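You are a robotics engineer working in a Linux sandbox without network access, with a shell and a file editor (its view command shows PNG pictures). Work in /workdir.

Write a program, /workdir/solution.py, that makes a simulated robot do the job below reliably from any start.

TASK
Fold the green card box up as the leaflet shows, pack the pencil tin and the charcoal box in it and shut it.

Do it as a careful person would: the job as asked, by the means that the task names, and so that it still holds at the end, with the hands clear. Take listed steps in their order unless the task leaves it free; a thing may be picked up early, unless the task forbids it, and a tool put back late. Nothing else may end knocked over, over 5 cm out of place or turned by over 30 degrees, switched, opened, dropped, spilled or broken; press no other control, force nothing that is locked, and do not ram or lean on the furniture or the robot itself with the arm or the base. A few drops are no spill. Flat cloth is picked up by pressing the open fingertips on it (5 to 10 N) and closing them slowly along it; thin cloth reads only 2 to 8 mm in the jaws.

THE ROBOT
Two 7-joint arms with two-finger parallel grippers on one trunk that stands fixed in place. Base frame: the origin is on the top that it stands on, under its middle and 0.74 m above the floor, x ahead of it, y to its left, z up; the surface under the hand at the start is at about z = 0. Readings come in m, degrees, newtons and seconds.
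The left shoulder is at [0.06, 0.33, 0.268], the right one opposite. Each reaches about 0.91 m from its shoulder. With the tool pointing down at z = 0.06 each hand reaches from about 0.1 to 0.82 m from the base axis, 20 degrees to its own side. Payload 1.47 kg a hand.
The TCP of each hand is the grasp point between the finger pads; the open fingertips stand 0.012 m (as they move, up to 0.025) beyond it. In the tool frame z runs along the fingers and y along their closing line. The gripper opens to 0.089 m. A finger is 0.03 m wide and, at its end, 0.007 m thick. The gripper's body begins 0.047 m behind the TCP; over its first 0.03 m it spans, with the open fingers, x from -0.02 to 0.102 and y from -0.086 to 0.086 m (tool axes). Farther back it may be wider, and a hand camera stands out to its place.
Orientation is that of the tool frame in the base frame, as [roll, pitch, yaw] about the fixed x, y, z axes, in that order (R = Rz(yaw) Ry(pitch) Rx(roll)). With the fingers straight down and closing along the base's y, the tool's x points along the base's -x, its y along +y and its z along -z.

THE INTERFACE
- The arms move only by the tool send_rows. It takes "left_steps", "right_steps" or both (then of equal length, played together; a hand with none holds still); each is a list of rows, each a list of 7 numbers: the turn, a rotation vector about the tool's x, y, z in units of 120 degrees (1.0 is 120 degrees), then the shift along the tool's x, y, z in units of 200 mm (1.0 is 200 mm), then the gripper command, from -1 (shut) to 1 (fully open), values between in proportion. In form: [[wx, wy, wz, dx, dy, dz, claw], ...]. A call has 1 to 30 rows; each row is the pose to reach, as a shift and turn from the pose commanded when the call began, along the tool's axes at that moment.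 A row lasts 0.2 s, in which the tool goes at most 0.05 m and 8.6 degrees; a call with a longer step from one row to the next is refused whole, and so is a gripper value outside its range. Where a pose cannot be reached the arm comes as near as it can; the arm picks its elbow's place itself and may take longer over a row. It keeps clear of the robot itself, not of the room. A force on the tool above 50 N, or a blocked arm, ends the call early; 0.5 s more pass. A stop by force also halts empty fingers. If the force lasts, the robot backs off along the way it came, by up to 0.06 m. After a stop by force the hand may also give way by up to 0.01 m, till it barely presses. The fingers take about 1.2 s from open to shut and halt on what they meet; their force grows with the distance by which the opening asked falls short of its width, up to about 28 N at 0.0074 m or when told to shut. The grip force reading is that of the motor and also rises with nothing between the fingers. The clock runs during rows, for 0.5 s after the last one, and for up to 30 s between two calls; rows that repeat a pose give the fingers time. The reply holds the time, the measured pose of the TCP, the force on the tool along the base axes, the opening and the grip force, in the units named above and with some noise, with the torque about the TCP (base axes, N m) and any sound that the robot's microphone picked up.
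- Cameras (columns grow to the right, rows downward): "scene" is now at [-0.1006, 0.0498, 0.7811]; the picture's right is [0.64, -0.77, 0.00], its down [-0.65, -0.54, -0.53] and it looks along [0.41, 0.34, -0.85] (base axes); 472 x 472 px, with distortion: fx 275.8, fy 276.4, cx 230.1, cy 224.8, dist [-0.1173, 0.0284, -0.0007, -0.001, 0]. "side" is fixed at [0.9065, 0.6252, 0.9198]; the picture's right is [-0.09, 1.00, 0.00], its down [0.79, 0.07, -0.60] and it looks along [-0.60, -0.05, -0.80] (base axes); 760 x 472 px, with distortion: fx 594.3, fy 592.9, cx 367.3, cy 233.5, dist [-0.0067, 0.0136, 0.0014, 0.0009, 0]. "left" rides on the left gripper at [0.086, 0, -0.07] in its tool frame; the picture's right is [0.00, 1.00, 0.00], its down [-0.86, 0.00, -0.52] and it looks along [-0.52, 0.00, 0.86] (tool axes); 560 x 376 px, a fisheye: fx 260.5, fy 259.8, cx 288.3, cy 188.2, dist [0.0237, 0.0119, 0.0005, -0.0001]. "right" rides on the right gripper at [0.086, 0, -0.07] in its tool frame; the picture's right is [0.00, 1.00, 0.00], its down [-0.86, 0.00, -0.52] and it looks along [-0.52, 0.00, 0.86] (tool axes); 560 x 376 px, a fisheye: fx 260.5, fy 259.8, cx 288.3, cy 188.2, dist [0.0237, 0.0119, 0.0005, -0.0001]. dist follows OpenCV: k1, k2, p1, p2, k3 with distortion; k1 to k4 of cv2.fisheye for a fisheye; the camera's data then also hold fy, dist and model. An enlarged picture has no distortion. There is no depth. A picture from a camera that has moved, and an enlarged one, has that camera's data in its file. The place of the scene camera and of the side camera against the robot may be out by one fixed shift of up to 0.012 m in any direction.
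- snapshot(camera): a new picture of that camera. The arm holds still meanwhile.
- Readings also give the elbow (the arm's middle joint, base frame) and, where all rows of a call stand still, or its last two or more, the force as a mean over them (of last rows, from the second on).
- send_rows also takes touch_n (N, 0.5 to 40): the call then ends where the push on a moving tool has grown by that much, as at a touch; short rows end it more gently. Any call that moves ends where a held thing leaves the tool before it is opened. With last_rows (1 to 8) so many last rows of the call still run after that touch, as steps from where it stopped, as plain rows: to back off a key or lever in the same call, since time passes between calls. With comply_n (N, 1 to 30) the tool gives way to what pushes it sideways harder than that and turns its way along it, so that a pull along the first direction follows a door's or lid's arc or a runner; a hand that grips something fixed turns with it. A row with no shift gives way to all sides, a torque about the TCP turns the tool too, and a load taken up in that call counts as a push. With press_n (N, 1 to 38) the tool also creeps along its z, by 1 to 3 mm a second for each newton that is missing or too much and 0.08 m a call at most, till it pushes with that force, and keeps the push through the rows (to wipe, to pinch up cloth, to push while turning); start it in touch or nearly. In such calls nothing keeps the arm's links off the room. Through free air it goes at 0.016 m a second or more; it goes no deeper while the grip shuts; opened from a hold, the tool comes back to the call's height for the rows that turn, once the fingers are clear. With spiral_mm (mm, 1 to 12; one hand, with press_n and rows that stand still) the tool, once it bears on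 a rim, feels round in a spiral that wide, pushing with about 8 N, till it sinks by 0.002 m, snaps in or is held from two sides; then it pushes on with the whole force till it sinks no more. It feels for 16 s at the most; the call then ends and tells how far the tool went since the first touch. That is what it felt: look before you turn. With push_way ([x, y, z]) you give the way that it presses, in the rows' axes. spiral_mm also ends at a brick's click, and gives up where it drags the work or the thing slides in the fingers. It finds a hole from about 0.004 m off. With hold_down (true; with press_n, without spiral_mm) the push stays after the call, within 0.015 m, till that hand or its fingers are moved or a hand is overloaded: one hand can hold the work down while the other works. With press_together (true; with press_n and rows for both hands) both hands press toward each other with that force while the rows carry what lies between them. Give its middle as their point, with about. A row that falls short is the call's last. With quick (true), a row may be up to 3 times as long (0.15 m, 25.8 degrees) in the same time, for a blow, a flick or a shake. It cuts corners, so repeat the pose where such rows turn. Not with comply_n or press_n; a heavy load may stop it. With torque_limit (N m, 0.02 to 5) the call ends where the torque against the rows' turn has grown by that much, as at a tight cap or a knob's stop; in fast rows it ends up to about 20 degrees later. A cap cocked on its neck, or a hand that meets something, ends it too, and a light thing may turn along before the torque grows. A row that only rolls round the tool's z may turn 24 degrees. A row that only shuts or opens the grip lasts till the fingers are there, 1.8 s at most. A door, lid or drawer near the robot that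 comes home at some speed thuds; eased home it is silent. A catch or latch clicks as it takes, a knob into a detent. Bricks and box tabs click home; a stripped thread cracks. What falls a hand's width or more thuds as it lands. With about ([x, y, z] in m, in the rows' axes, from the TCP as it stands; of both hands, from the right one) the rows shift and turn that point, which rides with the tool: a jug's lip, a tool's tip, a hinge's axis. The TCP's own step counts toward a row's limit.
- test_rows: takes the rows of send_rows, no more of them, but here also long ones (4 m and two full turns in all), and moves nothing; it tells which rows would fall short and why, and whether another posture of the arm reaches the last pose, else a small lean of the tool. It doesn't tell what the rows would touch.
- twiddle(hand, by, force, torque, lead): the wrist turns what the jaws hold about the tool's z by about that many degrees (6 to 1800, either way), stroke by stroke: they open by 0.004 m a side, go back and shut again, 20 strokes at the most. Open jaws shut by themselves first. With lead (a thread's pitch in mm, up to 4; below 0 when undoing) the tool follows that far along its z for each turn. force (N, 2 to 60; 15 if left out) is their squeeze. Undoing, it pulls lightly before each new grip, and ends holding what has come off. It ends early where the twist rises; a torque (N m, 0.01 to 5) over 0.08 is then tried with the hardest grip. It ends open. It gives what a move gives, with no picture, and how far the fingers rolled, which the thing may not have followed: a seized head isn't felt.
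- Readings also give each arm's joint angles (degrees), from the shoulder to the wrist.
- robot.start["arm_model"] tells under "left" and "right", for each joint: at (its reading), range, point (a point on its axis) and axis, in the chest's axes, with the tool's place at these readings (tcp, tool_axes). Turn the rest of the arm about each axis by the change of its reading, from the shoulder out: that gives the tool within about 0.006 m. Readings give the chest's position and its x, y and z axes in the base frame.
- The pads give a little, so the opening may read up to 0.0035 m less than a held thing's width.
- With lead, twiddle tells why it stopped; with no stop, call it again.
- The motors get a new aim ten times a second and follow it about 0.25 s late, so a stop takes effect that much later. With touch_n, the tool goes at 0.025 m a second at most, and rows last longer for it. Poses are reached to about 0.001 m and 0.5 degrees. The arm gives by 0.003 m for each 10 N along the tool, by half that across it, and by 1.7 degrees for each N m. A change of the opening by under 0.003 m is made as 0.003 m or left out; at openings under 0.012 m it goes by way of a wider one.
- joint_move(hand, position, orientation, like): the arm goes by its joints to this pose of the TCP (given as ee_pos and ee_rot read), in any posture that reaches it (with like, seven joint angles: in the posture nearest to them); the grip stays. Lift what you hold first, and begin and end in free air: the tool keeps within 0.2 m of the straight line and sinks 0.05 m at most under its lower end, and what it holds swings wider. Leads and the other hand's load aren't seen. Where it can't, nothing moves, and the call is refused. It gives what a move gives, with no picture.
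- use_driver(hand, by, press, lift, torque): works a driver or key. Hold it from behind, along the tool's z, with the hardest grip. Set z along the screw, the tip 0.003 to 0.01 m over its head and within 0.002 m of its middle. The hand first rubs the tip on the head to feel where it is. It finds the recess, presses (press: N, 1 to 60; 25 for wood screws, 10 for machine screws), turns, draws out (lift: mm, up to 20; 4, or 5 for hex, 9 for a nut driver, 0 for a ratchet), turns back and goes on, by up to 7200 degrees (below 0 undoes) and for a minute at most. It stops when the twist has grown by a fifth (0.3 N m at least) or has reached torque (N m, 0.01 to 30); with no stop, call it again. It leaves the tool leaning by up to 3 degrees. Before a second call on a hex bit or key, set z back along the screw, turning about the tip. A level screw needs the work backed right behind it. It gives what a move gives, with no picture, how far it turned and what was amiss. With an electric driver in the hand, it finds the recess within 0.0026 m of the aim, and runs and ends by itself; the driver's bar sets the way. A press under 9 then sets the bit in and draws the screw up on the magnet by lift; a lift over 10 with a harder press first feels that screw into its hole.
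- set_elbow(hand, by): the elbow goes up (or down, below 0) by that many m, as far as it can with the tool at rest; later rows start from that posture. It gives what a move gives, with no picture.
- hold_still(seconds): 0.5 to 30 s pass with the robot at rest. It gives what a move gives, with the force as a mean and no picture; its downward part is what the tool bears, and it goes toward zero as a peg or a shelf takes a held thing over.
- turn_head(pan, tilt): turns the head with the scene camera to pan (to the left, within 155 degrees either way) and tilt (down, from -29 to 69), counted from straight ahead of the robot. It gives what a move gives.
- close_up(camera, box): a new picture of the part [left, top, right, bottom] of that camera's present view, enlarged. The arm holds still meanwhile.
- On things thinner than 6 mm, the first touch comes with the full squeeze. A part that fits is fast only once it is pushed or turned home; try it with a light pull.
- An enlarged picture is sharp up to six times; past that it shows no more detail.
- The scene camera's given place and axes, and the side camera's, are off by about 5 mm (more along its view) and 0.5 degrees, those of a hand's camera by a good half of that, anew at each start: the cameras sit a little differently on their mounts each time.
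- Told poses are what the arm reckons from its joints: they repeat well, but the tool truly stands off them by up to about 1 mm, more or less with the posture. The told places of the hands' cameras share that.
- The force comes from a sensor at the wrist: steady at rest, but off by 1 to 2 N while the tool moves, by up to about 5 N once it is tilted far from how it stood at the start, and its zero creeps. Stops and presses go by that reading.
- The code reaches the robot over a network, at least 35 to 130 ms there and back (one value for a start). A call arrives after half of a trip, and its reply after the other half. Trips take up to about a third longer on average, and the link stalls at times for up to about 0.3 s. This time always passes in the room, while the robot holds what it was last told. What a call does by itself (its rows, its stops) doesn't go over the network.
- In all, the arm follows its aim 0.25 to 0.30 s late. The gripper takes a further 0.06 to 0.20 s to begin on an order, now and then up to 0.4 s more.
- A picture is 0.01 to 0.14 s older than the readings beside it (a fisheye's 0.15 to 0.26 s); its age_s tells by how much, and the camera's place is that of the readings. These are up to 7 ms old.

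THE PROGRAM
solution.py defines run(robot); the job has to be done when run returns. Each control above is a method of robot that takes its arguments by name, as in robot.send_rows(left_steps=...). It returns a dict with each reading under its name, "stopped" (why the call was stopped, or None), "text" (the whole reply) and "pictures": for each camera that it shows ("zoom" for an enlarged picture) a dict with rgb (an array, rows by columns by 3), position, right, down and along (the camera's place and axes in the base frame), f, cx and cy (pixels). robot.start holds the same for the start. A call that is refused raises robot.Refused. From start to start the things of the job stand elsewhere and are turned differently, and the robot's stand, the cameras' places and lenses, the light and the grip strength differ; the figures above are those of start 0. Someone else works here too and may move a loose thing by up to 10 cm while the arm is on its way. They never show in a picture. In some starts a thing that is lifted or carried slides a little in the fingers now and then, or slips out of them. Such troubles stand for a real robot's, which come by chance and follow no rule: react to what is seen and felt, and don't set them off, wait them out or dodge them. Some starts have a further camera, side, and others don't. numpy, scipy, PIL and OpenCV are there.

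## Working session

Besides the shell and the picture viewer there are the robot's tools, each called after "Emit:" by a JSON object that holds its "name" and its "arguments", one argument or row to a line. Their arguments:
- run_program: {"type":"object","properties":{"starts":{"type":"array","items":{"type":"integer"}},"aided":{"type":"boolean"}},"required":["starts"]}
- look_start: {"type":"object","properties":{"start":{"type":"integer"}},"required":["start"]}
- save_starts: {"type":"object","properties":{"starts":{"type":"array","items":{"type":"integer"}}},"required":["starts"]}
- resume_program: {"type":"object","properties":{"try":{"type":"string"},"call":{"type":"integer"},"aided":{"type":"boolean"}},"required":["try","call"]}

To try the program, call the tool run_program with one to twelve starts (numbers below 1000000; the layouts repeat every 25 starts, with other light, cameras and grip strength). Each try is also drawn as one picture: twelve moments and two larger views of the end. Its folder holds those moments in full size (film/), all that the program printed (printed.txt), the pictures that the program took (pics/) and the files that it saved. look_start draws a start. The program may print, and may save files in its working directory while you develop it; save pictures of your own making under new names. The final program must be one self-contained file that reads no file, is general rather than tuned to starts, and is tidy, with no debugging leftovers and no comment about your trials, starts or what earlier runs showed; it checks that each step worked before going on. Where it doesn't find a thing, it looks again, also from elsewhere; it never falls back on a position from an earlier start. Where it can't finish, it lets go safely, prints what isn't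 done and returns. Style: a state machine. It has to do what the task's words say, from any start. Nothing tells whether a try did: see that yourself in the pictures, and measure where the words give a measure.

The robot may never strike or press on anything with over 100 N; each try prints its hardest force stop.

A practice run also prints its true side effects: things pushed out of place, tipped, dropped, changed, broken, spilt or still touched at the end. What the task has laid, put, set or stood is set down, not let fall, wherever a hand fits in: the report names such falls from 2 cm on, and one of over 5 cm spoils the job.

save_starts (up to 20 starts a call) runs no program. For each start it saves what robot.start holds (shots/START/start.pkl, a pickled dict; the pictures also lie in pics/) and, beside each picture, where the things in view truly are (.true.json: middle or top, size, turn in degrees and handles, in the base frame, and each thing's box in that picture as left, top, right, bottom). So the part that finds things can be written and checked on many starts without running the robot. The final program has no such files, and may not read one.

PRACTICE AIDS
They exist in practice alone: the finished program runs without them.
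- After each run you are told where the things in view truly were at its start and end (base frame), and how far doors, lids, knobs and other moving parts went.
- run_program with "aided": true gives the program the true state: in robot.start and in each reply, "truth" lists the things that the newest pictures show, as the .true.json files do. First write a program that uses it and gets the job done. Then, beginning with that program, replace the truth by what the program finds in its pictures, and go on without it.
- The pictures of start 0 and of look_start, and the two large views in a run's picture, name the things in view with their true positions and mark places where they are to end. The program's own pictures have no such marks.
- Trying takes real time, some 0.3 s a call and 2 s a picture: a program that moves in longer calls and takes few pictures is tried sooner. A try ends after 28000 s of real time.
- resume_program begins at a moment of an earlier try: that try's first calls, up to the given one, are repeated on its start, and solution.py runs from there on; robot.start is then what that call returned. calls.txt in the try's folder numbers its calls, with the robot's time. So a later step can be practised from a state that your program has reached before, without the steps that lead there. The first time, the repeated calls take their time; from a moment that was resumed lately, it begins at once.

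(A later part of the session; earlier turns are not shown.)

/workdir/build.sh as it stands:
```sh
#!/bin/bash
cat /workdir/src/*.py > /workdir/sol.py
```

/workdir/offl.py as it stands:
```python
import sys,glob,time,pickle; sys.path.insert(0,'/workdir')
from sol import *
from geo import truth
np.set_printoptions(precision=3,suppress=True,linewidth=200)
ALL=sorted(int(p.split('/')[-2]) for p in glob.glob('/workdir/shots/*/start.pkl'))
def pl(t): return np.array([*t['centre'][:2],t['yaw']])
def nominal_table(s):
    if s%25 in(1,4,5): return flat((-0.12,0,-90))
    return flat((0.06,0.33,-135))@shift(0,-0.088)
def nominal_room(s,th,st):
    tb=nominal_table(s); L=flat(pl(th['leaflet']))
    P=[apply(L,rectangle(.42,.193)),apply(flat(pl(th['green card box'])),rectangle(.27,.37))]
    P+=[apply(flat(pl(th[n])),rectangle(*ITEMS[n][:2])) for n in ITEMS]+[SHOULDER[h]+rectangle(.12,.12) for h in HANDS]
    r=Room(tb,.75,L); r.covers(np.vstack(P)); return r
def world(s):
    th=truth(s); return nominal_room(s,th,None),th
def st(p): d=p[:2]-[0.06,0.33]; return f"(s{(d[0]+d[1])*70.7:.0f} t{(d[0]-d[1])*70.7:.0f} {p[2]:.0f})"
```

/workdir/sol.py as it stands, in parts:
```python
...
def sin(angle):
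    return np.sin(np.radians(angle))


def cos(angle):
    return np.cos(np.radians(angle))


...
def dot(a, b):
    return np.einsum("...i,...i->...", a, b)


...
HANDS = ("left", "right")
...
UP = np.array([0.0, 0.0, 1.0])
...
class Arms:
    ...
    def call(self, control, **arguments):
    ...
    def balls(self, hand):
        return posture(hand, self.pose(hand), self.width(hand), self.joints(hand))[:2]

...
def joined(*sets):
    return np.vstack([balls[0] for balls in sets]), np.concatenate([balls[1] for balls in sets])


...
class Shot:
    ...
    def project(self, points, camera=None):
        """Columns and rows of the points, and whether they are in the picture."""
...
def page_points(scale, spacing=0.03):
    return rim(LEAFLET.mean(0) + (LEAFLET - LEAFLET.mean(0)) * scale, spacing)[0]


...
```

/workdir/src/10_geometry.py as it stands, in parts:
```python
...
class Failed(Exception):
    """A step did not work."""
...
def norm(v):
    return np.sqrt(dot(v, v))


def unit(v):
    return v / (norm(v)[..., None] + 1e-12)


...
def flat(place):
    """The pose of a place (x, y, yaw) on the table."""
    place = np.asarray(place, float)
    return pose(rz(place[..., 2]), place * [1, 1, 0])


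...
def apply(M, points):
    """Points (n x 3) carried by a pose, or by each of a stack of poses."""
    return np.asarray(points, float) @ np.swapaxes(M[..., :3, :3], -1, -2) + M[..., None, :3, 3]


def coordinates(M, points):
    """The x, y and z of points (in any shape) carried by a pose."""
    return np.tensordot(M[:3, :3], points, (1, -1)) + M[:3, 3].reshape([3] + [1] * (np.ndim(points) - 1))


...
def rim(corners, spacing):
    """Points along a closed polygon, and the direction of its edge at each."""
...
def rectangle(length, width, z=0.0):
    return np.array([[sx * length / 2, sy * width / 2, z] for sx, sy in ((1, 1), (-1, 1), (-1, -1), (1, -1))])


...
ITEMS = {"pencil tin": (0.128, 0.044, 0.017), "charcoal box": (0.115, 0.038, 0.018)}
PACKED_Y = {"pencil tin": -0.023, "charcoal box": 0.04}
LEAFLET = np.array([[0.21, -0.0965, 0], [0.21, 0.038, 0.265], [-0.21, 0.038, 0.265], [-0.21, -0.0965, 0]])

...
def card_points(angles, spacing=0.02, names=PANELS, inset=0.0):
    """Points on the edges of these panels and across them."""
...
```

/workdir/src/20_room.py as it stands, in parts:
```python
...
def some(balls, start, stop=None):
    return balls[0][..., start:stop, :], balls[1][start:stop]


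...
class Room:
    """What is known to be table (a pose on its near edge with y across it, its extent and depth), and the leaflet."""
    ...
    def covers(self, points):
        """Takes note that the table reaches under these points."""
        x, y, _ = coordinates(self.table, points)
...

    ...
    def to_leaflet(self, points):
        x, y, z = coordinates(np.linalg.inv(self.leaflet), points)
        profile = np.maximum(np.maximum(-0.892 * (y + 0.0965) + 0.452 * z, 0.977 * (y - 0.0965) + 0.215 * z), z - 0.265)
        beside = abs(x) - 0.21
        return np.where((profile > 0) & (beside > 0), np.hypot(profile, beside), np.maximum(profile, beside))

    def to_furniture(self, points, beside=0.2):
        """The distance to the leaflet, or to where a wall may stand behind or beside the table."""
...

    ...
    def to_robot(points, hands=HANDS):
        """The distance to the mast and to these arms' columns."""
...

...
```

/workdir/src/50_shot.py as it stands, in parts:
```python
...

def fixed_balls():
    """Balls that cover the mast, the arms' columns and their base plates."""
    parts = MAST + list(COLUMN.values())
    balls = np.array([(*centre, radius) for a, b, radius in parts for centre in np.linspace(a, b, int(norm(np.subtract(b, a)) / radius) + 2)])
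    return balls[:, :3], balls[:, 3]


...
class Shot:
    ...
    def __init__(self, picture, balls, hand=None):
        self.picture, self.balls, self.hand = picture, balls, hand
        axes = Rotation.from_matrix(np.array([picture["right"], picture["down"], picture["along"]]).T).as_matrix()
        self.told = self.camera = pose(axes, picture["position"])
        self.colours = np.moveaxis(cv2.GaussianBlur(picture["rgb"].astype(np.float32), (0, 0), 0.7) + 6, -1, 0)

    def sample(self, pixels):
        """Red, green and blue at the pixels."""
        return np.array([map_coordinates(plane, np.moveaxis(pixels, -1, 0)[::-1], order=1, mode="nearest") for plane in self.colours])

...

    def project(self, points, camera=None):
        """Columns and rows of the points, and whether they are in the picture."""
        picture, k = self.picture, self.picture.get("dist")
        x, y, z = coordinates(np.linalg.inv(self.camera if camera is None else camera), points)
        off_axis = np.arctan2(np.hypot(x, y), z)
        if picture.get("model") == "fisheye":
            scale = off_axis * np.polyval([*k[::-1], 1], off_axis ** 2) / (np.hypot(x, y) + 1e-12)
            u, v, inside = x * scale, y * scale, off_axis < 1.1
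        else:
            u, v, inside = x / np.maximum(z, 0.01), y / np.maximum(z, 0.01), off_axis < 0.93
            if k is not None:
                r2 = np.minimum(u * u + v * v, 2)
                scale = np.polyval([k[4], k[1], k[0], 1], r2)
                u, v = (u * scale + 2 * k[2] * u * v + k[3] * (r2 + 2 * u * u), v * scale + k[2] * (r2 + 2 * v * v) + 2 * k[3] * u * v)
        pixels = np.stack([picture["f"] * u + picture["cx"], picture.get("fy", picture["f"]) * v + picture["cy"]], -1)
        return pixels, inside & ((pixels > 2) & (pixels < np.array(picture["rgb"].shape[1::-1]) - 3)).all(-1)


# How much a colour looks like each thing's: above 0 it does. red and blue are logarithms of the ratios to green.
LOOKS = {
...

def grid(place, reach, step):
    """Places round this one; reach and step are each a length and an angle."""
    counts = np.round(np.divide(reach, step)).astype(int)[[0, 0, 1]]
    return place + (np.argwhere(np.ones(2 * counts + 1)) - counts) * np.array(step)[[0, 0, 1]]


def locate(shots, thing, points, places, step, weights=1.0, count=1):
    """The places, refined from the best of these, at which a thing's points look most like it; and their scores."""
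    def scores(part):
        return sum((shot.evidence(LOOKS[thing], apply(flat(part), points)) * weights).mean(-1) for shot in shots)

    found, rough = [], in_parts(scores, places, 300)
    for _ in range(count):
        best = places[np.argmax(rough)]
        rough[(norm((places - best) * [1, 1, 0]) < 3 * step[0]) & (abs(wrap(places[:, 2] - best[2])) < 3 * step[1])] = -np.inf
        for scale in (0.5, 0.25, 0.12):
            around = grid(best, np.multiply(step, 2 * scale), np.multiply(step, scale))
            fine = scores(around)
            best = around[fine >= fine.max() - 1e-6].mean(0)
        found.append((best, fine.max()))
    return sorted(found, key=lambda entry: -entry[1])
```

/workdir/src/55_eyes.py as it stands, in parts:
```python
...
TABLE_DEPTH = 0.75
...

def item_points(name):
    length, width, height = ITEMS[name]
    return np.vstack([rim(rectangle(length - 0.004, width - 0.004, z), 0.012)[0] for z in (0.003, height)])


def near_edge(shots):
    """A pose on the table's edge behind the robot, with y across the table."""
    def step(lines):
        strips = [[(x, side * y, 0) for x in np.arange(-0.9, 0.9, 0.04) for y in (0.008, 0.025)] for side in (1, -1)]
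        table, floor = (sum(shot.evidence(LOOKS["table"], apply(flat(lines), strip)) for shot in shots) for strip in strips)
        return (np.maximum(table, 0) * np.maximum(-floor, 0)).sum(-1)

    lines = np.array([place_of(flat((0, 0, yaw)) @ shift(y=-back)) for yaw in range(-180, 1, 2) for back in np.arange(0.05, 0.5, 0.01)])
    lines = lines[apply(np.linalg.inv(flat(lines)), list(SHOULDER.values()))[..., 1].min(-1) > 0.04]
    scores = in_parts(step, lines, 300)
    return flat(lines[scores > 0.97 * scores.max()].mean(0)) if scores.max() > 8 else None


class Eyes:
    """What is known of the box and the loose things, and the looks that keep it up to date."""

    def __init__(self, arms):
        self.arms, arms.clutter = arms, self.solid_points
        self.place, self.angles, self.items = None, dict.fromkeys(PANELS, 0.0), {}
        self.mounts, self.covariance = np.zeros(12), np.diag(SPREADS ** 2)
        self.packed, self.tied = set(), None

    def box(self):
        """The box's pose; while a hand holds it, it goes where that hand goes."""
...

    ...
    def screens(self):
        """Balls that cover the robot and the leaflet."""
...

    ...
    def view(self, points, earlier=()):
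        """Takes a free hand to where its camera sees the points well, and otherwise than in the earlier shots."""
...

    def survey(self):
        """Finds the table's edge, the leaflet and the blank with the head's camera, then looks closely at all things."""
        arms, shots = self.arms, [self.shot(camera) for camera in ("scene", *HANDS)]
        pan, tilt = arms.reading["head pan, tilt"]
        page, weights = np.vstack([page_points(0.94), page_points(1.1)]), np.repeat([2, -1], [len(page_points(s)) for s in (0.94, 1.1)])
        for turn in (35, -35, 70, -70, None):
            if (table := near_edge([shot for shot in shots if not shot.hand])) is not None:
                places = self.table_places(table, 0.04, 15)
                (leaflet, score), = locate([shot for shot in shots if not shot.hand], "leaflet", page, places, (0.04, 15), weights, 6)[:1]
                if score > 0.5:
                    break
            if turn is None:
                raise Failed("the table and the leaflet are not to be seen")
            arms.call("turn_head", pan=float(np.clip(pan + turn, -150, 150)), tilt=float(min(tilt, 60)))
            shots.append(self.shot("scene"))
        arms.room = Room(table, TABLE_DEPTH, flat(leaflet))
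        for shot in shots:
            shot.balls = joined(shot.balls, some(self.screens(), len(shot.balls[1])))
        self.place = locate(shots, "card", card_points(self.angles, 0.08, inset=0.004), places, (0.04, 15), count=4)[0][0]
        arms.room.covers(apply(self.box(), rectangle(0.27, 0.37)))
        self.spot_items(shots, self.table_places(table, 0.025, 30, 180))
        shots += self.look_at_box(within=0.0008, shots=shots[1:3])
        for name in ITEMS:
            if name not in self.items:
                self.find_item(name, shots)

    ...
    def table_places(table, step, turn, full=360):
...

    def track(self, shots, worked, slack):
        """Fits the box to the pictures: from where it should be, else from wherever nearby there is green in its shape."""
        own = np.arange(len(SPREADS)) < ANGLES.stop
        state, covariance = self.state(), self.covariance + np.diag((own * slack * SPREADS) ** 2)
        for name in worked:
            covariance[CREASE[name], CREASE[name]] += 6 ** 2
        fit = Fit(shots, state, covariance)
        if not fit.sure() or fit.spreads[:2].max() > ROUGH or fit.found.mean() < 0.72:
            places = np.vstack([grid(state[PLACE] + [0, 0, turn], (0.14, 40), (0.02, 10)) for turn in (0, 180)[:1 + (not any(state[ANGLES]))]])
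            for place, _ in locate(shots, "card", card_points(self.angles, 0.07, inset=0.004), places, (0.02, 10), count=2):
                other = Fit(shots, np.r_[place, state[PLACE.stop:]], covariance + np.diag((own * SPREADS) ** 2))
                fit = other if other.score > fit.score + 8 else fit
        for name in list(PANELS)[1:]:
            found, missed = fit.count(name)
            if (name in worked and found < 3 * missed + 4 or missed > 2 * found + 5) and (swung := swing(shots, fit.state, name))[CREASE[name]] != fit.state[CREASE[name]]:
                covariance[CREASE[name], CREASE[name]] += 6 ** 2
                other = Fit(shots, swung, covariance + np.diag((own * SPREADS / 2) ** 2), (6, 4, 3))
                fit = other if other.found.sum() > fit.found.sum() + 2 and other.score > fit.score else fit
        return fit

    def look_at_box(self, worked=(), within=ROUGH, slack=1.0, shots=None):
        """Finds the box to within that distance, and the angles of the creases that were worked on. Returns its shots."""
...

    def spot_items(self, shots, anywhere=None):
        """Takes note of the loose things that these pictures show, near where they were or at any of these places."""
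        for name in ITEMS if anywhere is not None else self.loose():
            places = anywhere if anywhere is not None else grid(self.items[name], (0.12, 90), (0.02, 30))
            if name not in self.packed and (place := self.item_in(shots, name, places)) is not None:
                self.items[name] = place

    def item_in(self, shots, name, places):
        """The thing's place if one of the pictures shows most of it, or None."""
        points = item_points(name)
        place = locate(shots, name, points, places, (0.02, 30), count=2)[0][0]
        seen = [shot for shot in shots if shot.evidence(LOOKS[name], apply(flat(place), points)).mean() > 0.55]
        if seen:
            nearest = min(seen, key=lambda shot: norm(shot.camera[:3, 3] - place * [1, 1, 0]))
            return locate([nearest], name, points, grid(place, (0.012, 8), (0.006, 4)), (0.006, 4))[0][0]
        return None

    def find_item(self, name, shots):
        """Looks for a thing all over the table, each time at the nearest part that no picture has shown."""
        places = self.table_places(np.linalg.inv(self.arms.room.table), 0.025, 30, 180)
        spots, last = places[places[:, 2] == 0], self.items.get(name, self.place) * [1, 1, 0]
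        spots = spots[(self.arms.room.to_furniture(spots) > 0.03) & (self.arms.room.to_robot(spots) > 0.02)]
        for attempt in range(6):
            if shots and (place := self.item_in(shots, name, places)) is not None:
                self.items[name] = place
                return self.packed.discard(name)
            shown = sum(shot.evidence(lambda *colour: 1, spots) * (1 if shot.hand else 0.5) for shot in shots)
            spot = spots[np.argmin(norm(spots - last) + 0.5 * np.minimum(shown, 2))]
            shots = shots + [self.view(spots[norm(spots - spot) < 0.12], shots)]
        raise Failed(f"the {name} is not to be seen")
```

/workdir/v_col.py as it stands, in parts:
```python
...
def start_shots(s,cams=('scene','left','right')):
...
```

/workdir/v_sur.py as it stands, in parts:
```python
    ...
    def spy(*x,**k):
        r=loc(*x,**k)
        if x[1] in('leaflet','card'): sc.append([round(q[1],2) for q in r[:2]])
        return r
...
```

View /tmp/a.png

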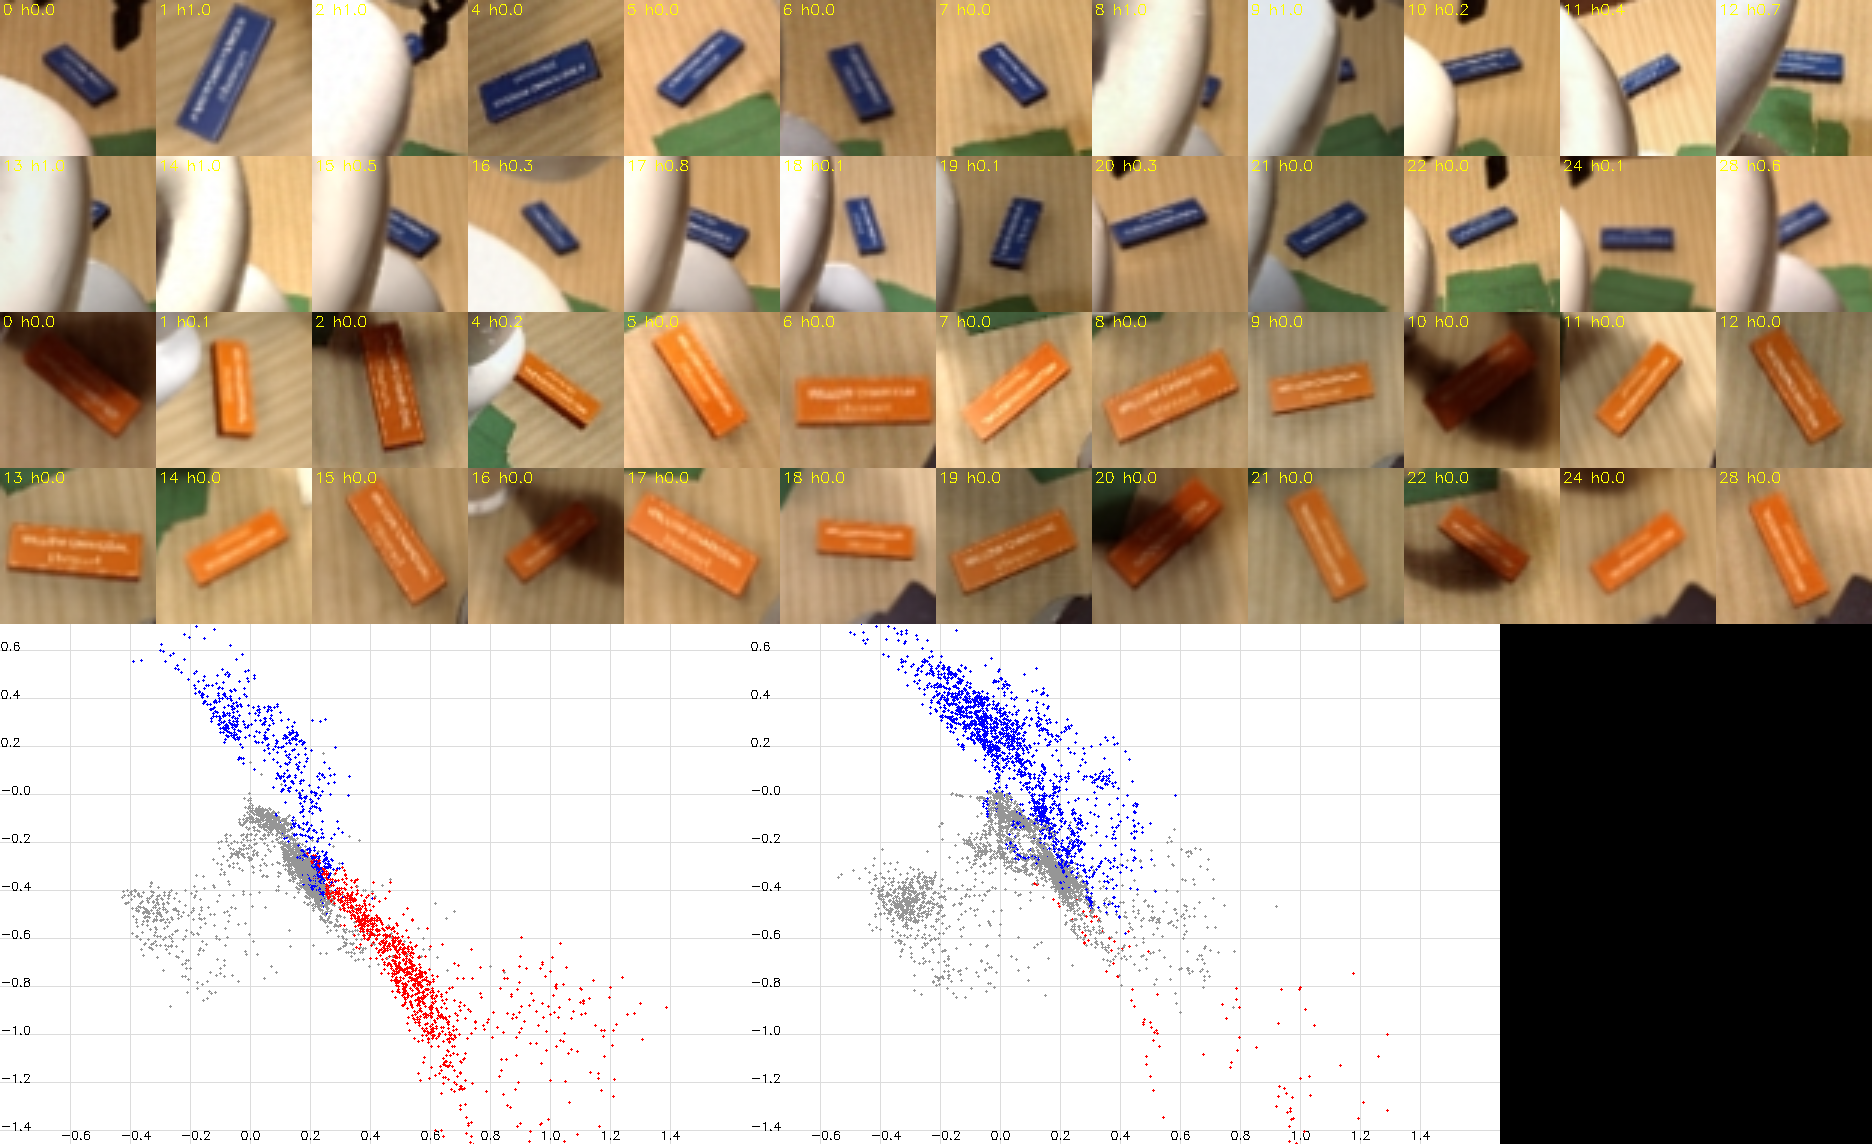

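```bash
cd /workdir && export OMP_NUM_THREADS=1 OPENBLAS_NUM_THREADS=1; python - <<'EOF'
from v_col import *
ims=[]
for s,c in ((2,'scene'),(20,'scene'),(22,'scene'),(1,'scene'),(2,'right'),(20,'right'),(22,'left'),(1,'left')):
    room,th=world(s); sh=start_shots(s,[c])[0]; P=apply(room.leaflet,page_points(1,.02)); px,ok=sh.project(P)
    k=2.4 if c=='scene' else 1.1; ctr=px[ok].mean(0); A=np.array([[k,0,230-k*ctr[0]],[0,k,230-k*ctr[1]]]); im=cv2.warpAffine(sh.picture['rgb'][...,::-1].copy(),A,(460,460),flags=cv2.INTER_CUBIC)
    for p in px[ok]: cv2.circle(im,tuple(np.round(A@[*p,1]).astype(int).tolist()),2,(255,0,255),-1)
    ims.append(im)
cv2.imwrite('/tmp/a.png',np.vstack([np.hstack(ims[:4]),np.hstack(ims[4:])]))
EOF
```

```text
(no output)
```

View /tmp/a.png

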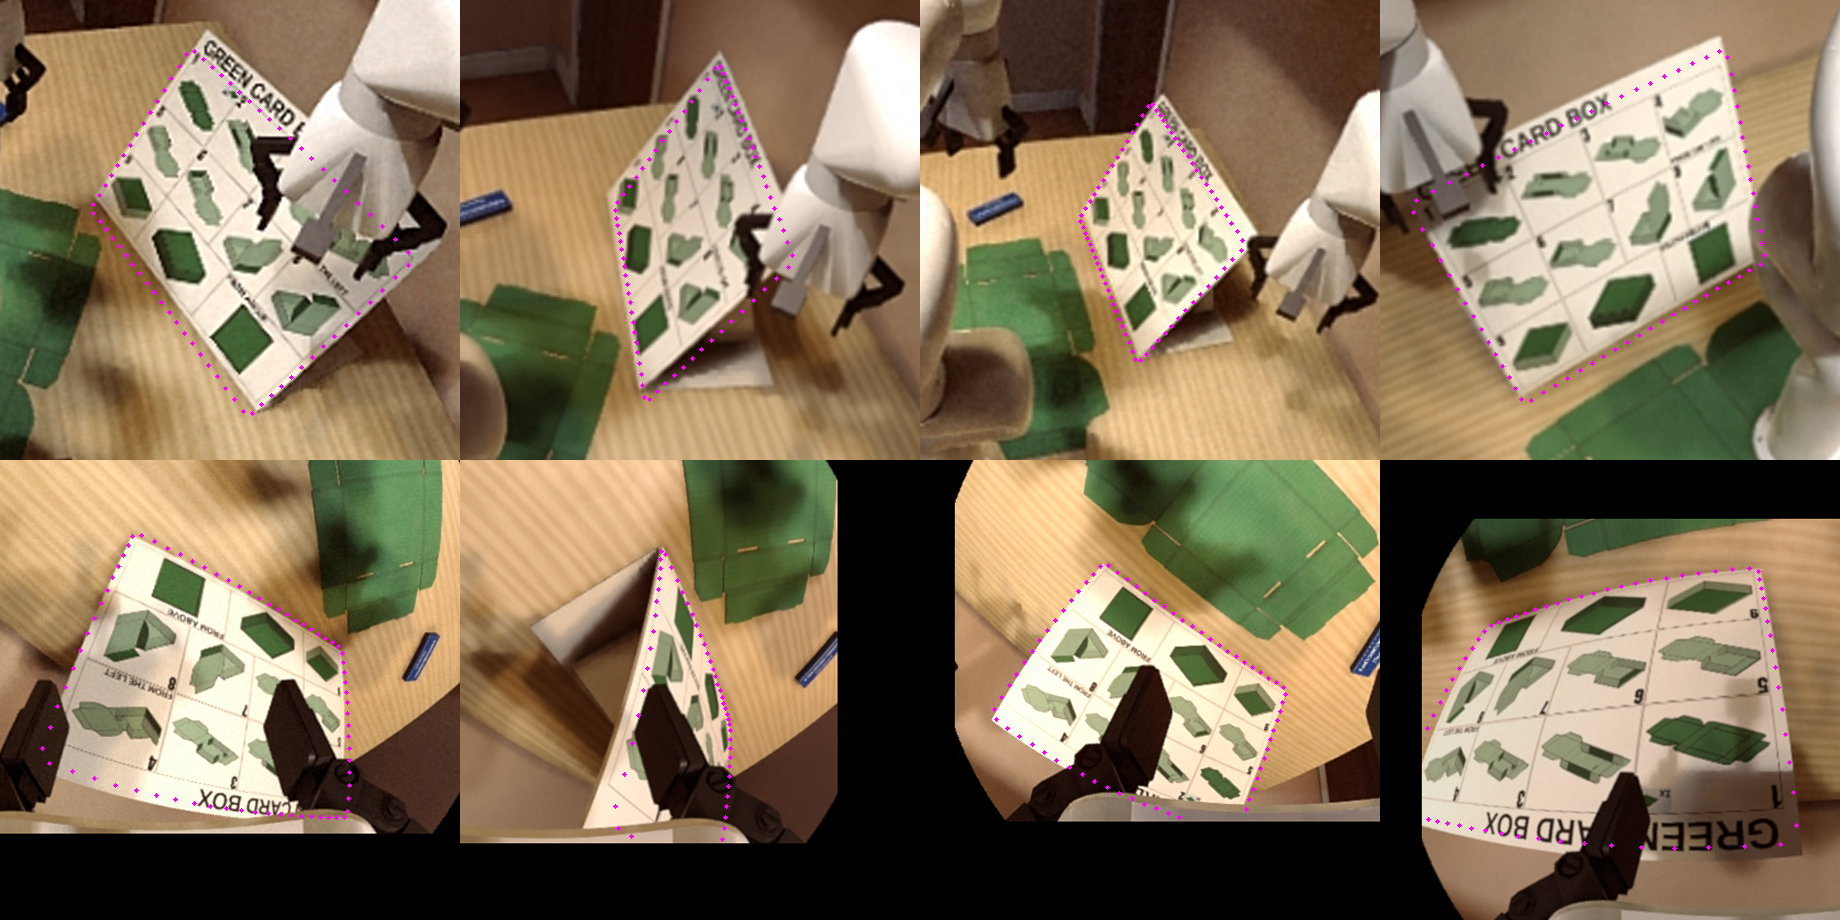

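```bash
cd /workdir && export OMP_NUM_THREADS=1 OPENBLAS_NUM_THREADS=1; python - <<'EOF'
p='src/50_shot.py'; s=open(p).read()
a=s.index('    def sample(self, pixels):'); b=s.index('    def project(self')
s=s[:a]+'''        self.charts = {}

    def sample(self, pixels):
        """Red, green and blue at the pixels."""
        return np.array([map_coordinates(plane, np.moveaxis(pixels, -1, 0)[::-1], order=1, mode="nearest") for plane in self.colours])

    def evidence(self, thing, points):
        """From -1 to 1, how much each point looks like the thing; 0 where it can't be seen."""
        if thing not in self.charts:
            red, green, blue = self.colours
            chart = np.clip(LOOKS[thing](red / green, blue / green, green), -1, 1) * np.clip((red + green - 30) / 30, 0, 1)
            rays, turns = self.balls[0] - self.camera[:3, 3], np.arange(0, 360, 20)[:, None]
            for ray, radius in zip(rays, self.balls[1]):
                if norm(ray) > max(radius + 0.005, 0.055) and dot(unit(ray), self.camera[:3, 2]) > 0.3:
                    across = unit(np.cross(ray, UP + 0.01))
                    ring = ray + (cos(turns) * across + sin(turns) * np.cross(unit(ray), across)) * radius / np.sqrt(1 - radius ** 2 / dot(ray, ray))
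                    cv2.fillConvexPoly(chart, cv2.convexHull(self.project(ring + self.camera[:3, 3])[0].astype(np.int32)), 0)
            self.charts[thing] = chart
        pixels, seen = self.project(points)
        column, row = np.moveaxis(np.round(pixels * seen[..., None]).astype(int), -1, 0)
        return self.charts[thing][row, column] * seen

'''+s[b:]
s=s.replace("0.7) + 6, -1, 0)\n\n        self.charts","0.7) + 6, -1, 0)\n        self.charts")
a=s.index("# How much a colour looks"); b=s.index("def grid(")
looks='''# How much a colour looks like each thing's: above 0 it does. red and blue are ratios to green.
LOOKS = {
    "card": lambda red, blue, green: np.minimum(0.96 - red, 0.9 - blue) / 0.09,
    "pencil tin": lambda red, blue, green: np.minimum(blue + 0.3 * red - 1.25, red - 0.5) / 0.15,
    "charcoal box": lambda red, blue, green: np.minimum((red - 1.3 - 12 / green) / 0.15, (0.66 - blue) / 0.08),
    "leaflet": lambda red, blue, green: np.minimum((0.65 - red + 0.65 * blue) / 0.06, (green - 70) / 30),
    "table": lambda red, blue, green: (1.43 - red) / 0.14,
    "anything": lambda red, blue, green: green,
}
'''
s=s[:a]+s[b:]
s=s.replace("\n\n\ndef fixed_balls","\n\n"+looks+"\n\ndef fixed_balls")
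s=s.replace("shot.evidence(LOOKS[thing], ","shot.evidence(thing, ")
s=s.replace("    return balls[:, :3], balls[:, 3]\n","    return balls[balls[:, 2] < 0.55, :3], balls[balls[:, 2] < 0.55, 3]\n")
open(p,'w').write(s)
p='src/55_eyes.py'; s=open(p).read()
s=s.replace('LOOKS["table"]','"table"').replace("LOOKS[name]","name").replace("lambda *colour: 1",'"anything"')
open(p,'w').write(s)
EOF
./build.sh; cat > v_leaf.py <<'EOF'
from v_col import *
from scipy.optimize import minimize
data=[(world(s)[0].leaflet,sh) for s in ALL for sh in start_shots(s,HANDS)]
def score(q,D=data):
    yb,zb,yt,zt,w=q/1000; C=np.array([[w,yb,zb],[w,yt,zt],[-w,yt,zt],[-w,yb,zb]]); n=unit(np.cross(C[1]-C[0],C[2]-C[1]))
    P=np.vstack([np.linspace(a,b,12)[1:-1] for a,b in zip(C,np.roll(C,-1,0))]); o=np.repeat([np.cross(unit(b-a),n) for a,b in zip(C,np.roll(C,-1,0))],10,0)
    return -np.mean([sum((sh.evidence('leaflet',apply(L,P-d*o))-sh.evidence('leaflet',apply(L,P+d*o))).mean() for d in(.002,.005,.008)) for L,sh in D])
for x0 in ([-96,2,38,265,210],[-92,4,55,265,210]):
    x0=np.array(x0,float); r=minimize(score,x0,method='Nelder-Mead',options=dict(initial_simplex=np.vstack([x0,x0+np.eye(5)*8]),maxfev=150)); print(r.x,r.fun,score(x0))
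EOF
python v_leaf.py
```

```text
[-96.296   5.318  54.589 266.877 210.174] -1.4696483612060547 -0.99013096
[-96.9     6.705  54.935 266.846 211.   ] -1.460858702659607 -1.2006568
```

```bash
cd /workdir && export OMP_NUM_THREADS=1 OPENBLAS_NUM_THREADS=1; python - <<'EOF'
p='src/10_geometry.py'; s=open(p).read()
s=s.replace("LEAFLET = np.array([[0.21, -0.0965, 0], [0.21, 0.038, 0.265], [-0.21, 0.038, 0.265], [-0.21, -0.0965, 0]])","LEAFLET = np.array([[0.21, -0.0965, 0.005], [0.21, 0.055, 0.267], [-0.21, 0.055, 0.267], [-0.21, -0.0965, 0.005]])")
open(p,'w').write(s)
p='src/20_room.py'; s=open(p).read()
s=s.replace("-0.892 * (y + 0.0965) + 0.452 * z, 0.977 * (y - 0.0965) + 0.215 * z), z - 0.265)","-0.87 * (y + 0.099) + 0.493 * z, 0.988 * (y - 0.0965) + 0.154 * z), z - 0.267)")
open(p,'w').write(s)
p='src/50_shot.py'; s=open(p).read()
s=s.replace('''def locate(shots, thing, points, places, step, weights=1.0, count=1):
    """The places, refined from the best of these, at which a thing's points look most like it; and their scores."""
    def scores(part):
        return sum((shot.evidence(thing, apply(flat(part), points)) * weights).mean(-1) for shot in shots)
''','''def likeness(shot, thing, shape, places):
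    """Up to 1, how well a thing at each place suits the picture; shape is (points on it, points beside it)."""
    on, beside = (shot.evidence(thing, apply(flat(places), points)) for points in shape)
    return on.mean(-1) - np.maximum(beside, 0).sum(-1) / max(1, beside.shape[-1])


def locate(shots, thing, shape, places, step, count=1):
    """The places, refined from the best of these, at which a thing suits the pictures best; each with its score."""
    def scores(part):
        return sum(likeness(shot, thing, shape, part) for shot in shots)
''')
open(p,'w').write(s)
p='src/55_eyes.py'; s=open(p).read()
a=s.index("def item_points"); b=s.index("def near_edge")
s=s[:a]+'''def item_shape(name):
    length, width, height = ITEMS[name]
    on = [rim(rectangle(length - 0.008, width - 0.008, z), spacing)[0] for z, spacing in ((height, 0.014), (0.005, 0.035))]
    return np.vstack(on), rim(rectangle(length + 0.026, width + 0.026, height / 2), 0.02)[0]


def card_shape(angles):
    return card_points(angles, 0.08, inset=0.004), np.zeros((0, 3))


'''+s[b:]
a=s.index("        page, weights = "); b=s.index("            if turn is None:")
s=s[:a]+'''        for turn in (35, -35, 70, -70, None):
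            if (table := near_edge([shot for shot in shots if not shot.hand])) is not None:
                places = self.table_places(table, 0.04, 15)
                leaflet, score = locate([shot for shot in shots if not shot.hand], "leaflet", (page_points(0.94), page_points(1.1)), places, (0.04, 15), 6)[0]
                if score > 0.3:
                    break
'''+s[b:]
s=s.replace('''        arms.room = Room(table, TABLE_DEPTH, flat(leaflet))
''','''        leaflet = locate(shots, "leaflet", (page_points(0.97), page_points(1.04)), grid(leaflet, (0.04, 6), (0.01, 2)), (0.01, 2))[0][0]
        arms.room = Room(table, TABLE_DEPTH, flat(leaflet))
''')
s=s.replace("card_points(self.angles, 0.08, inset=0.004), places, (0.04, 15), count=4)","card_shape(self.angles), places, (0.04, 15), 6)").replace("card_points(self.angles, 0.07, inset=0.004), places, (0.02, 10), count=2)","card_shape(self.angles), places, (0.02, 10), 2)")
a=s.index("        points = item_points(name)"); b=s.index("    def find_item")
s=s[:a]+'''        shape = item_shape(name)
        place = locate(shots, name, shape, places, (0.02, 30), 3)[0][0]
        for shot in sorted(shots, key=lambda shot: norm(shot.camera[:3, 3] - place * [1, 1, 0])):
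            found, score = locate([shot], name, shape, grid(place, (0.018, 12), (0.006, 4)), (0.006, 4))[0]
            if score > 0.5:
                return found
        return None

'''+s[b:]
open(p,'w').write(s)
s=open('v_sur.py').read()
s=s.replace("if x[1] in('leaflet','card'): sc.append([round(q[1],2) for q in r[:2]])","if len(r)!=3: sc.append(x[1][0]+'/'.join(f'{q[1]:.2f}' for q in r[:2]))")
open('v_sur.py','w').write(s)
EOF
./build.sh; (python v_sur.py 0 1 2 28 4 5 6 7 8 9 10 11 > /tmp/o1 2>&1 & python v_sur.py 12 13 14 15 16 17 18 19 20 21 22 24 > /tmp/o2 2>&1; wait); cat /tmp/o1 /tmp/o2
```

```text
0 2s 0 table [89, 556] -135 leaf (8,1,1) box (-2,1,-2) (-2,0,2) (492,-59,-66) l0.74/0.34 l0.53 c1.12/1.11 p1.00 c0.54
1 3s 0 table [189, 201] -91 leaf (4,-2,-0) box (8,-106,177) (520,423,-69) (2,-5,1) l0.82/0.43 l1.35 c0.90/0.84 p0.51 c0.99
2 2s 0 table [104, 571] -135 leaf (13,-11,-4) box (-5,1,-0) (-7,-4,-4) (1,1,4) l0.77/0.37 l0.74 c1.16/0.92 p0.55 c0.00 c0.00 c1.00
28 2s 0 table [114, 572] -134 leaf (-5,-2,-0) box (-5,1,-1) (-771,-730,40) (-7,2,1) l0.89/0.34 l1.23 c1.16/0.98 p0.00 p0.60 c0.00 c0.00 c1.00
4 3s 0 table [210, 210] -90 leaf (0,-2,-1) box (-7,-8,0) (-0,10,0) (-9,-9,-4) l0.97/0.49 l1.78 c0.60/0.55 p0.00 p0.00 p1.00 c0.00 c0.00 c1.00
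5 3s 0 table [245, 245] -90 leaf (11,4,-3) box (-1,-3,1) (-2,-3,1) - l0.52/0.45 l0.61 c1.19/0.98 p1.00 c0.49 c0.00 c0.27
6 2s 0 table [94, 569] -136 leaf (-2,-7,-0) box (-7,-7,0) (1,-4,2) (-6,-7,0) l0.87/0.29 l1.33 c1.01/0.99 p0.97 c0.00 c0.00 c1.00
7 2s 0 table [104, 562] -134 leaf (2,0,-0) box (-10,-4,0) (-4,-1,0) (570,-70,48) l1.00/0.51 l1.79 c1.57/1.39 p1.00 c0.76
8 2s 0 table [104, 562] -134 leaf (-3,-4,-0) box (-4,-2,-0) (-9,2,-3) (-3,-5,-0) l1.00/0.53 l1.75 c1.13/1.10 p0.95 c0.00 c0.14 c1.00
9 2s 0 table [104, 579] -136 leaf (-637,-241,57) box (-26,-8,-10) (-1,-3,-2) (-2,4,1) l0.41/0.40 l0.39 c1.57/1.56 p1.00 c0.00 c0.00 c1.00
10 2s 0 table [104, 562] -134 leaf (7,-2,-1) box (-28,-117,175) (-3,-6,1) (50,-5,65) l0.94/0.43 l1.49 c1.48/1.19 p0.79 c0.00 c0.67
11 2s 0 table [94, 569] -136 leaf (-4,-3,-1) box (-0,-0,1) (-5,-1,-0) (509,-2,44) l1.00/0.51 l1.55 c1.36/1.05 p0.90 c0.50
12 2s 0 table [94, 569] -136 leaf (-4,4,-1) box (-15,-3,-1) (-756,-746,82) (4,3,1) l0.76/0.54 l0.89 c1.01/0.93 p0.00 p0.65 c0.00 c0.00 c1.00
13 2s 0 table [104, 571] -135 leaf (4,4,1) box (-79,-105,176) - (-7,-2,-0) l0.93/0.29 l0.80 c0.99/0.85 p0.00 p0.44 p0.00 c0.00 c0.00 c1.00
14 2s 0 table [104, 562] -134 leaf (-0,1,0) box (-6,0,-2) (-7,1,-1) (-0,-4,-0) l1.00/0.42 l1.08 c1.33/1.17 p0.93 c0.00 c0.00 c1.00
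15 2s 0 table [94, 552] -134 leaf (11,-6,0) box (-40,-108,174) (-15,1,0) (6,-5,1) l0.75/0.40 l0.86 c1.31/1.21 p0.84 c0.00 c0.00 c1.00
16 2s 0 table [89, 556] -135 leaf (8,-1,1) box (-6,-2,0) (0,-1,1) (364,-196,72) l0.57/0.32 l0.92 c1.32/1.04 p1.00 c0.70
17 2s 0 table [104, 579] -136 leaf (1,6,-0) box (-118,-57,174) (4,-4,-2) (-5,5,1) l0.80/0.30 l0.88 c1.16/1.16 p0.94 c0.00 c0.01 c1.00
18 2s 0 table [94, 552] -134 leaf (9,1,1) box (-4,-7,1) (-4,-6,-0) (12,-3,1) l0.95/0.53 l0.76 c1.54/1.19 p0.66 c0.00 c0.00 c1.00
19 2s 0 table [99, 566] -135 leaf (2,-4,-0) box (-6,-3,0) (-3,-3,-0) (553,-31,52) l0.96/0.48 l1.25 c1.81/1.62 p1.00 c0.83
20 2s 0 table [104, 562] -134 leaf (2,-1,-0) box (-24,9,-9) (-0,1,-0) (14,9,-4) l0.92/0.25 l0.79 c1.36/1.21 p1.00 c0.00 c0.39 c1.00
21 2s 0 table [99, 566] -135 leaf (10,-6,-1) box (-3,0,-1) (2,-17,0) (2,3,1) l0.83/0.42 l0.78 c1.11/1.01 p0.81 c0.00 c0.00 c1.00
22 2s 0 table [104, 562] -134 leaf (9,-1,-1) box (-7,-1,-1) (-870,-877,-36) (517,-35,-68) l1.00/0.55 l1.38 c1.52/1.48 p0.00 p0.59 c0.51
24 2s 0 table [99, 566] -135 leaf (-8,-7,1) box (-18,1,2) (-6,-4,1) (301,-84,-32) l0.92/0.45 l1.37 c1.22/1.12 p1.00 c0.50
```

```bash
cd /workdir && export OMP_NUM_THREADS=1 OPENBLAS_NUM_THREADS=1; python - <<'EOF'
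p='src/55_eyes.py'; s=open(p).read()
a=s.index("    def survey(self):"); b=s.index("    def track(")
s=s[:a]+'''    def survey(self):
        """Finds the table's edge, the leaflet and the blank with the head's camera, then looks closely at all things."""
        arms, shots = self.arms, [self.shot(camera) for camera in (*HANDS, "scene")]
        pan, tilt = arms.reading["head pan, tilt"]
        for turn in (35, -35, 70, -70, None):
            table = near_edge(shots[2:])
            leaflet = None if table is None else find_leaflet(shots, table)
            if leaflet is not None:
                break
            if turn is None:
                raise Failed("the table and the leaflet are not to be seen")
            arms.call("turn_head", pan=float(np.clip(pan + turn, -150, 150)), tilt=float(min(tilt, 60)))
            shots.append(self.shot("scene"))
        arms.room = Room(table, TABLE_DEPTH, flat(leaflet))
        for shot in shots:
            shot.balls = joined(shot.balls, some(self.screens(), len(shot.balls[1])))
        self.place = locate(shots, "card", card_shape(self.angles), table_places(table, 0.04, range(0, 360, 15)), (0.04, 15), 6)[0][0]
        arms.room.covers(apply(self.box(), rectangle(0.27, 0.37)))
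        self.spot_items(shots)
        shots += self.look_at_box(within=0.0008, shots=shots[:2])
        for name in ITEMS:
            if name not in self.items:
                self.find_item(name, shots)

'''+s[b:]
s=s.replace('''class Eyes:''','''def table_places(table, step, turns):
    places = np.array([(x, y, 0) for x in np.arange(-0.4, 1, step) for y in np.arange(-1, 1, step)])
    across = coordinates(np.linalg.inv(table), places)[1]
    places = places[(across > 0) & (across < TABLE_DEPTH) & (norm(places) < 1.05)]
    return np.vstack([places + [0, 0, yaw] for yaw in turns])


def find_leaflet(shots, table):
    """The leaflet's place, or None: a white page on the table that faces the robot and has green pictures on it."""
    places = table_places(table, 0.04, range(0, 360, 15))
    places = places[(Room.to_robot(apply(flat(places), page_points(1, 0.1))).min(-1) > 0.03) & (dot(flat(places)[:, :3, 1], places * [1, 1, 0]) > 0)]
    pictures, found = np.vstack([page_points(scale, 0.015) for scale in np.arange(0.1, 0.9, 0.1)]), []
    for place, _ in locate(shots[2:], "leaflet", (page_points(0.94), page_points(1.1)), places, (0.04, 15), 8):
        place, score = locate(shots, "leaflet", (page_points(0.97), page_points(1.04)), grid(place, (0.04, 6), (0.01, 2)), (0.01, 2))[0]
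        if 0.04 < max((shot.evidence("card", apply(flat(place), pictures)) > 0).mean() for shot in shots[2:]) < 0.5:
            found.append((place, score))
    place, score = max(found, key=lambda entry: entry[1], default=(None, 0))
    return place if score > 0.45 else None


class Eyes:''')
a=s.index("    def spot_items(")
s=s[:a]+'''    def spot_items(self, shots):
        """Takes note of the loose things that these pictures show."""
        for name in ITEMS:
            if name not in self.packed:
                self.spot_item(name, shots, self.items.get(name))

    def spot_item(self, name, shots, near=None):
        """Tells whether one of the pictures shows the thing, near that place or anywhere, and takes note of it."""
        room, found = self.arms.room, []
        places = table_places(np.linalg.inv(room.table), 0.02, range(0, 180, 30)) if near is None else grid(near, (0.14, 90), (0.02, 30))
        places = places[(room.to_leaflet(places * [1, 1, 0]) > 0.015) & (room.to_robot(places * [1, 1, 0]) > 0.01)]
        for shot in shots:
            eye = shot.camera[:3, 3]
            if len(steep := places[norm(places[:, :2] - eye[:2]) < 1.6 * eye[2]]):
                place, score = locate([shot], name, item_shape(name), steep, (0.02, 30), 3)[0]
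                found += [(score - 0.3 * norm(eye - place * [1, 1, 0]), place)] * (score > 0.68)
        if found:
            self.items[name] = max(found, key=lambda entry: entry[0])[1]
            room.covers(apply(flat(self.items[name]), rectangle(*ITEMS[name][:2])))
        return bool(found)

    def find_item(self, name, shots):
        """Looks for a thing all over the table, each time at the nearest part that the pictures haven't shown."""
        room, last = self.arms.room, self.items.get(name, self.place) * [1, 1, 0]
        spots = table_places(np.linalg.inv(room.table), 0.03, [0])
        spots = spots[(room.to_furniture(spots) > 0.03) & (room.to_robot(spots) > 0.02)]
        for _ in range(7):
            if self.spot_item(name, shots):
                return self.packed.discard(name)
            shown = sum(np.maximum(shot.evidence("anything", spots), 0) * (norm(spots - shot.camera[:3, 3]) < 0.45 or 0.3) for shot in shots)
            spot = spots[np.argmin(norm(spots - last) + 0.5 * np.minimum(shown, 2))]
            shots = shots + [self.view(spots[norm(spots - spot) < 0.12], shots)]
        raise Failed(f"the {name} is not to be seen")

'''
s=s.replace("np.maximum(shot.evidence(\"anything\", spots), 0) * (norm(spots - shot.camera[:3, 3]) < 0.45 or 0.3)","shot.evidence(\"anything\", spots) * np.minimum(1, 0.3 / norm(spots - shot.camera[:3, 3])) ** 2")
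s=s.replace("found += [(score - 0.3 * norm(eye - place * [1, 1, 0]), place)] * (score > 0.68)","if score > 0.68:\n                    found.append((score - 0.3 * norm(eye - place * [1, 1, 0]), place))")
open(p,'w').write(s)
s=open('v_sur.py').read()
s=s.replace("if len(r)!=3: sc.append(x[1][0]+'/'.join(f'{q[1]:.2f}' for q in r[:2]))","if len(r) in(1,3) and r[0][1]>.3: sc.append(x[1][0]+f'{r[0][1]:.2f}')")
open('v_sur.py','w').write(s)
EOF
./build.sh; (python v_sur.py 0 1 2 28 4 5 6 7 8 9 10 11 > /tmp/o1 2>&1 & python v_sur.py 12 13 14 15 16 17 18 19 20 21 22 24 > /tmp/o2 2>&1; wait); cat /tmp/o1 /tmp/o2 | sed 's/table.*leaf/leaf/'
```

```text
0 3s 0 leaf (8,1,1) box (-2,-4,-0) (-2,1,2) (13,0,0) l0.53 p0.99 p0.91 c0.52 c0.77
1 2s 0 leaf (4,-2,-0) box (8,-106,177) (7,4,-0) (0,-4,0) l1.35 l0.45 p0.51 p0.78 c0.53 c0.98 c0.95
2 2s 0 leaf (13,-11,-4) box (-5,1,-0) - (0,2,3) l0.74 l0.54 p0.57 c0.61 c1.00
28 2s 0 leaf (-5,-2,-0) box (-5,1,-1) (-3,-6,-2) (-6,4,0) l1.23 l0.30 l0.39 p0.97 p0.80 p0.59 c1.00
4 2s 0 leaf (0,-2,-1) box (-7,-8,0) (-0,10,-0) (-9,-13,-2) l1.78 l0.50 p0.35 p1.00 c0.57 c0.65 c0.96
5 2s 0 leaf (11,4,-3) box (-1,-3,1) (-2,-3,1) (2,7,-1) l0.61 p1.00 p0.96 c0.49 c0.55 c1.00
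6 2s 0 leaf (-2,-7,-0) box (-7,-7,0) (-0,-5,-2) (-6,-6,-0) l1.33 p0.95 p0.94 c1.00
7 2s 0 leaf (2,0,-0) box (-10,-4,0) (-4,-1,-2) (3,-7,-2) l1.79 p1.00 p0.93 p0.98 c0.45 c0.77 c0.98
8 2s 0 leaf (-3,-4,-0) box (-4,-2,-0) (-11,3,-0) (-3,-6,0) l1.75 l0.65 p0.90 p0.47 p0.39 c1.00
9 3s 1 leaf (-36,-56,108) box (-71,-103,178) (-1,-3,0) (-2,3,2) l0.53 l0.36 l0.46 l0.39 l0.40 l0.34 p1.00 p0.63 p0.63 c0.99 c0.99
10 2s 0 leaf (7,-1,-2) box (-28,-117,175) (-4,-4,2) (-9,-16,-59) l1.49 l1.52 p0.71 p0.67 c0.64 c0.59 c0.68
11 2s 0 leaf (-4,-3,-1) box (-0,-0,1) (-3,-2,2) (1,-1,0) l1.55 l0.47 p0.86 p0.54 c0.50 c1.00
12 3s 0 leaf (-4,4,-1) box (-15,-3,-1) (-5,-1,-1) (4,2,-0) l0.89 l0.34 l0.30 p0.98 p0.63 c0.32 c1.00
13 2s 0 leaf (4,4,1) box (-79,-105,176) (-1,2,2) (-6,-2,1) l0.80 p0.97 p0.44 c0.73 c1.00
14 2s 0 leaf (-0,1,0) box (-6,0,-2) (-8,-1,-0) (-0,-4,0) l1.08 p0.90 p0.53 c0.48 c1.00
15 2s 0 leaf (11,-6,0) box (-40,-108,174) (-15,0,-1) (6,-3,1) l0.86 l0.35 p0.78 p0.70 c1.00
16 2s 0 leaf (8,-1,1) box (-6,-2,0) (0,-1,1) (397,-163,35) l0.92 p1.00 p0.71 c0.74 c0.84
17 2s 0 leaf (1,6,-0) box (-118,-57,174) (4,-3,1) (-5,5,-0) l0.88 p0.91 p0.68 p0.68 c1.00
18 2s 0 leaf (9,1,1) box (-4,-7,1) (0,-3,0) (11,-3,-1) l0.76 l0.76 p0.66 p0.98 p0.98 c0.54 c1.00
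19 2s 0 leaf (2,-4,-0) box (-6,-3,0) (-2,-2,0) (-5,-3,-0) l1.25 p1.00 p0.98 p0.98 c0.77 c1.00
20 2s 0 leaf (2,-1,-0) box (-24,9,-9) (1,2,1) (14,10,-5) l0.79 p1.00 p0.68 c0.47 c0.62 c0.99
21 2s 0 leaf (10,-6,-1) box (-3,0,-1) (1,2,-2) (2,2,0) l0.78 p0.98 p0.73 p0.97 c1.00
22 2s 0 leaf (9,-1,-1) box (-7,-1,-1) (-5,-2,1) (1,-5,3) l1.38 l1.36 p0.71 p0.81 c0.52 c0.51 c0.91
24 2s 0 leaf (-8,-7,1) box (-18,1,2) (-6,-3,-2) (-6,-4,-1) l1.37 p0.99 p0.72 c0.55 c1.00
```

```bash
cd /workdir && export OMP_NUM_THREADS=1 OPENBLAS_NUM_THREADS=1; cat > v_ch.py <<'EOF'
from v_col import *
ims=[]
for a in sys.argv[1:]:
    s,c,thing=a.split(','); sh=start_shots(int(s),[c])[0]; thing={'l':'leaflet','c':'charcoal box','p':'pencil tin'}[thing]; sh.evidence(thing,np.zeros((1,3)))
    im=sh.picture['rgb'][...,::-1]; ch=np.repeat((127+127*sh.charts[thing]).astype(np.uint8)[...,None],3,2)
    ims.append(np.vstack([cv2.resize(x,(470,int(470*x.shape[0]/x.shape[1]))) for x in(im,ch)]))
H=max(i.shape[0] for i in ims); cv2.imwrite('/tmp/a.png',np.hstack([np.pad(i,((0,H-i.shape[0]),(0,0),(0,0))) for i in ims]))
EOF
python v_ch.py 9,scene,l 9,right,l 16,right,c 16,scene,c
```

```text
(no output)
```

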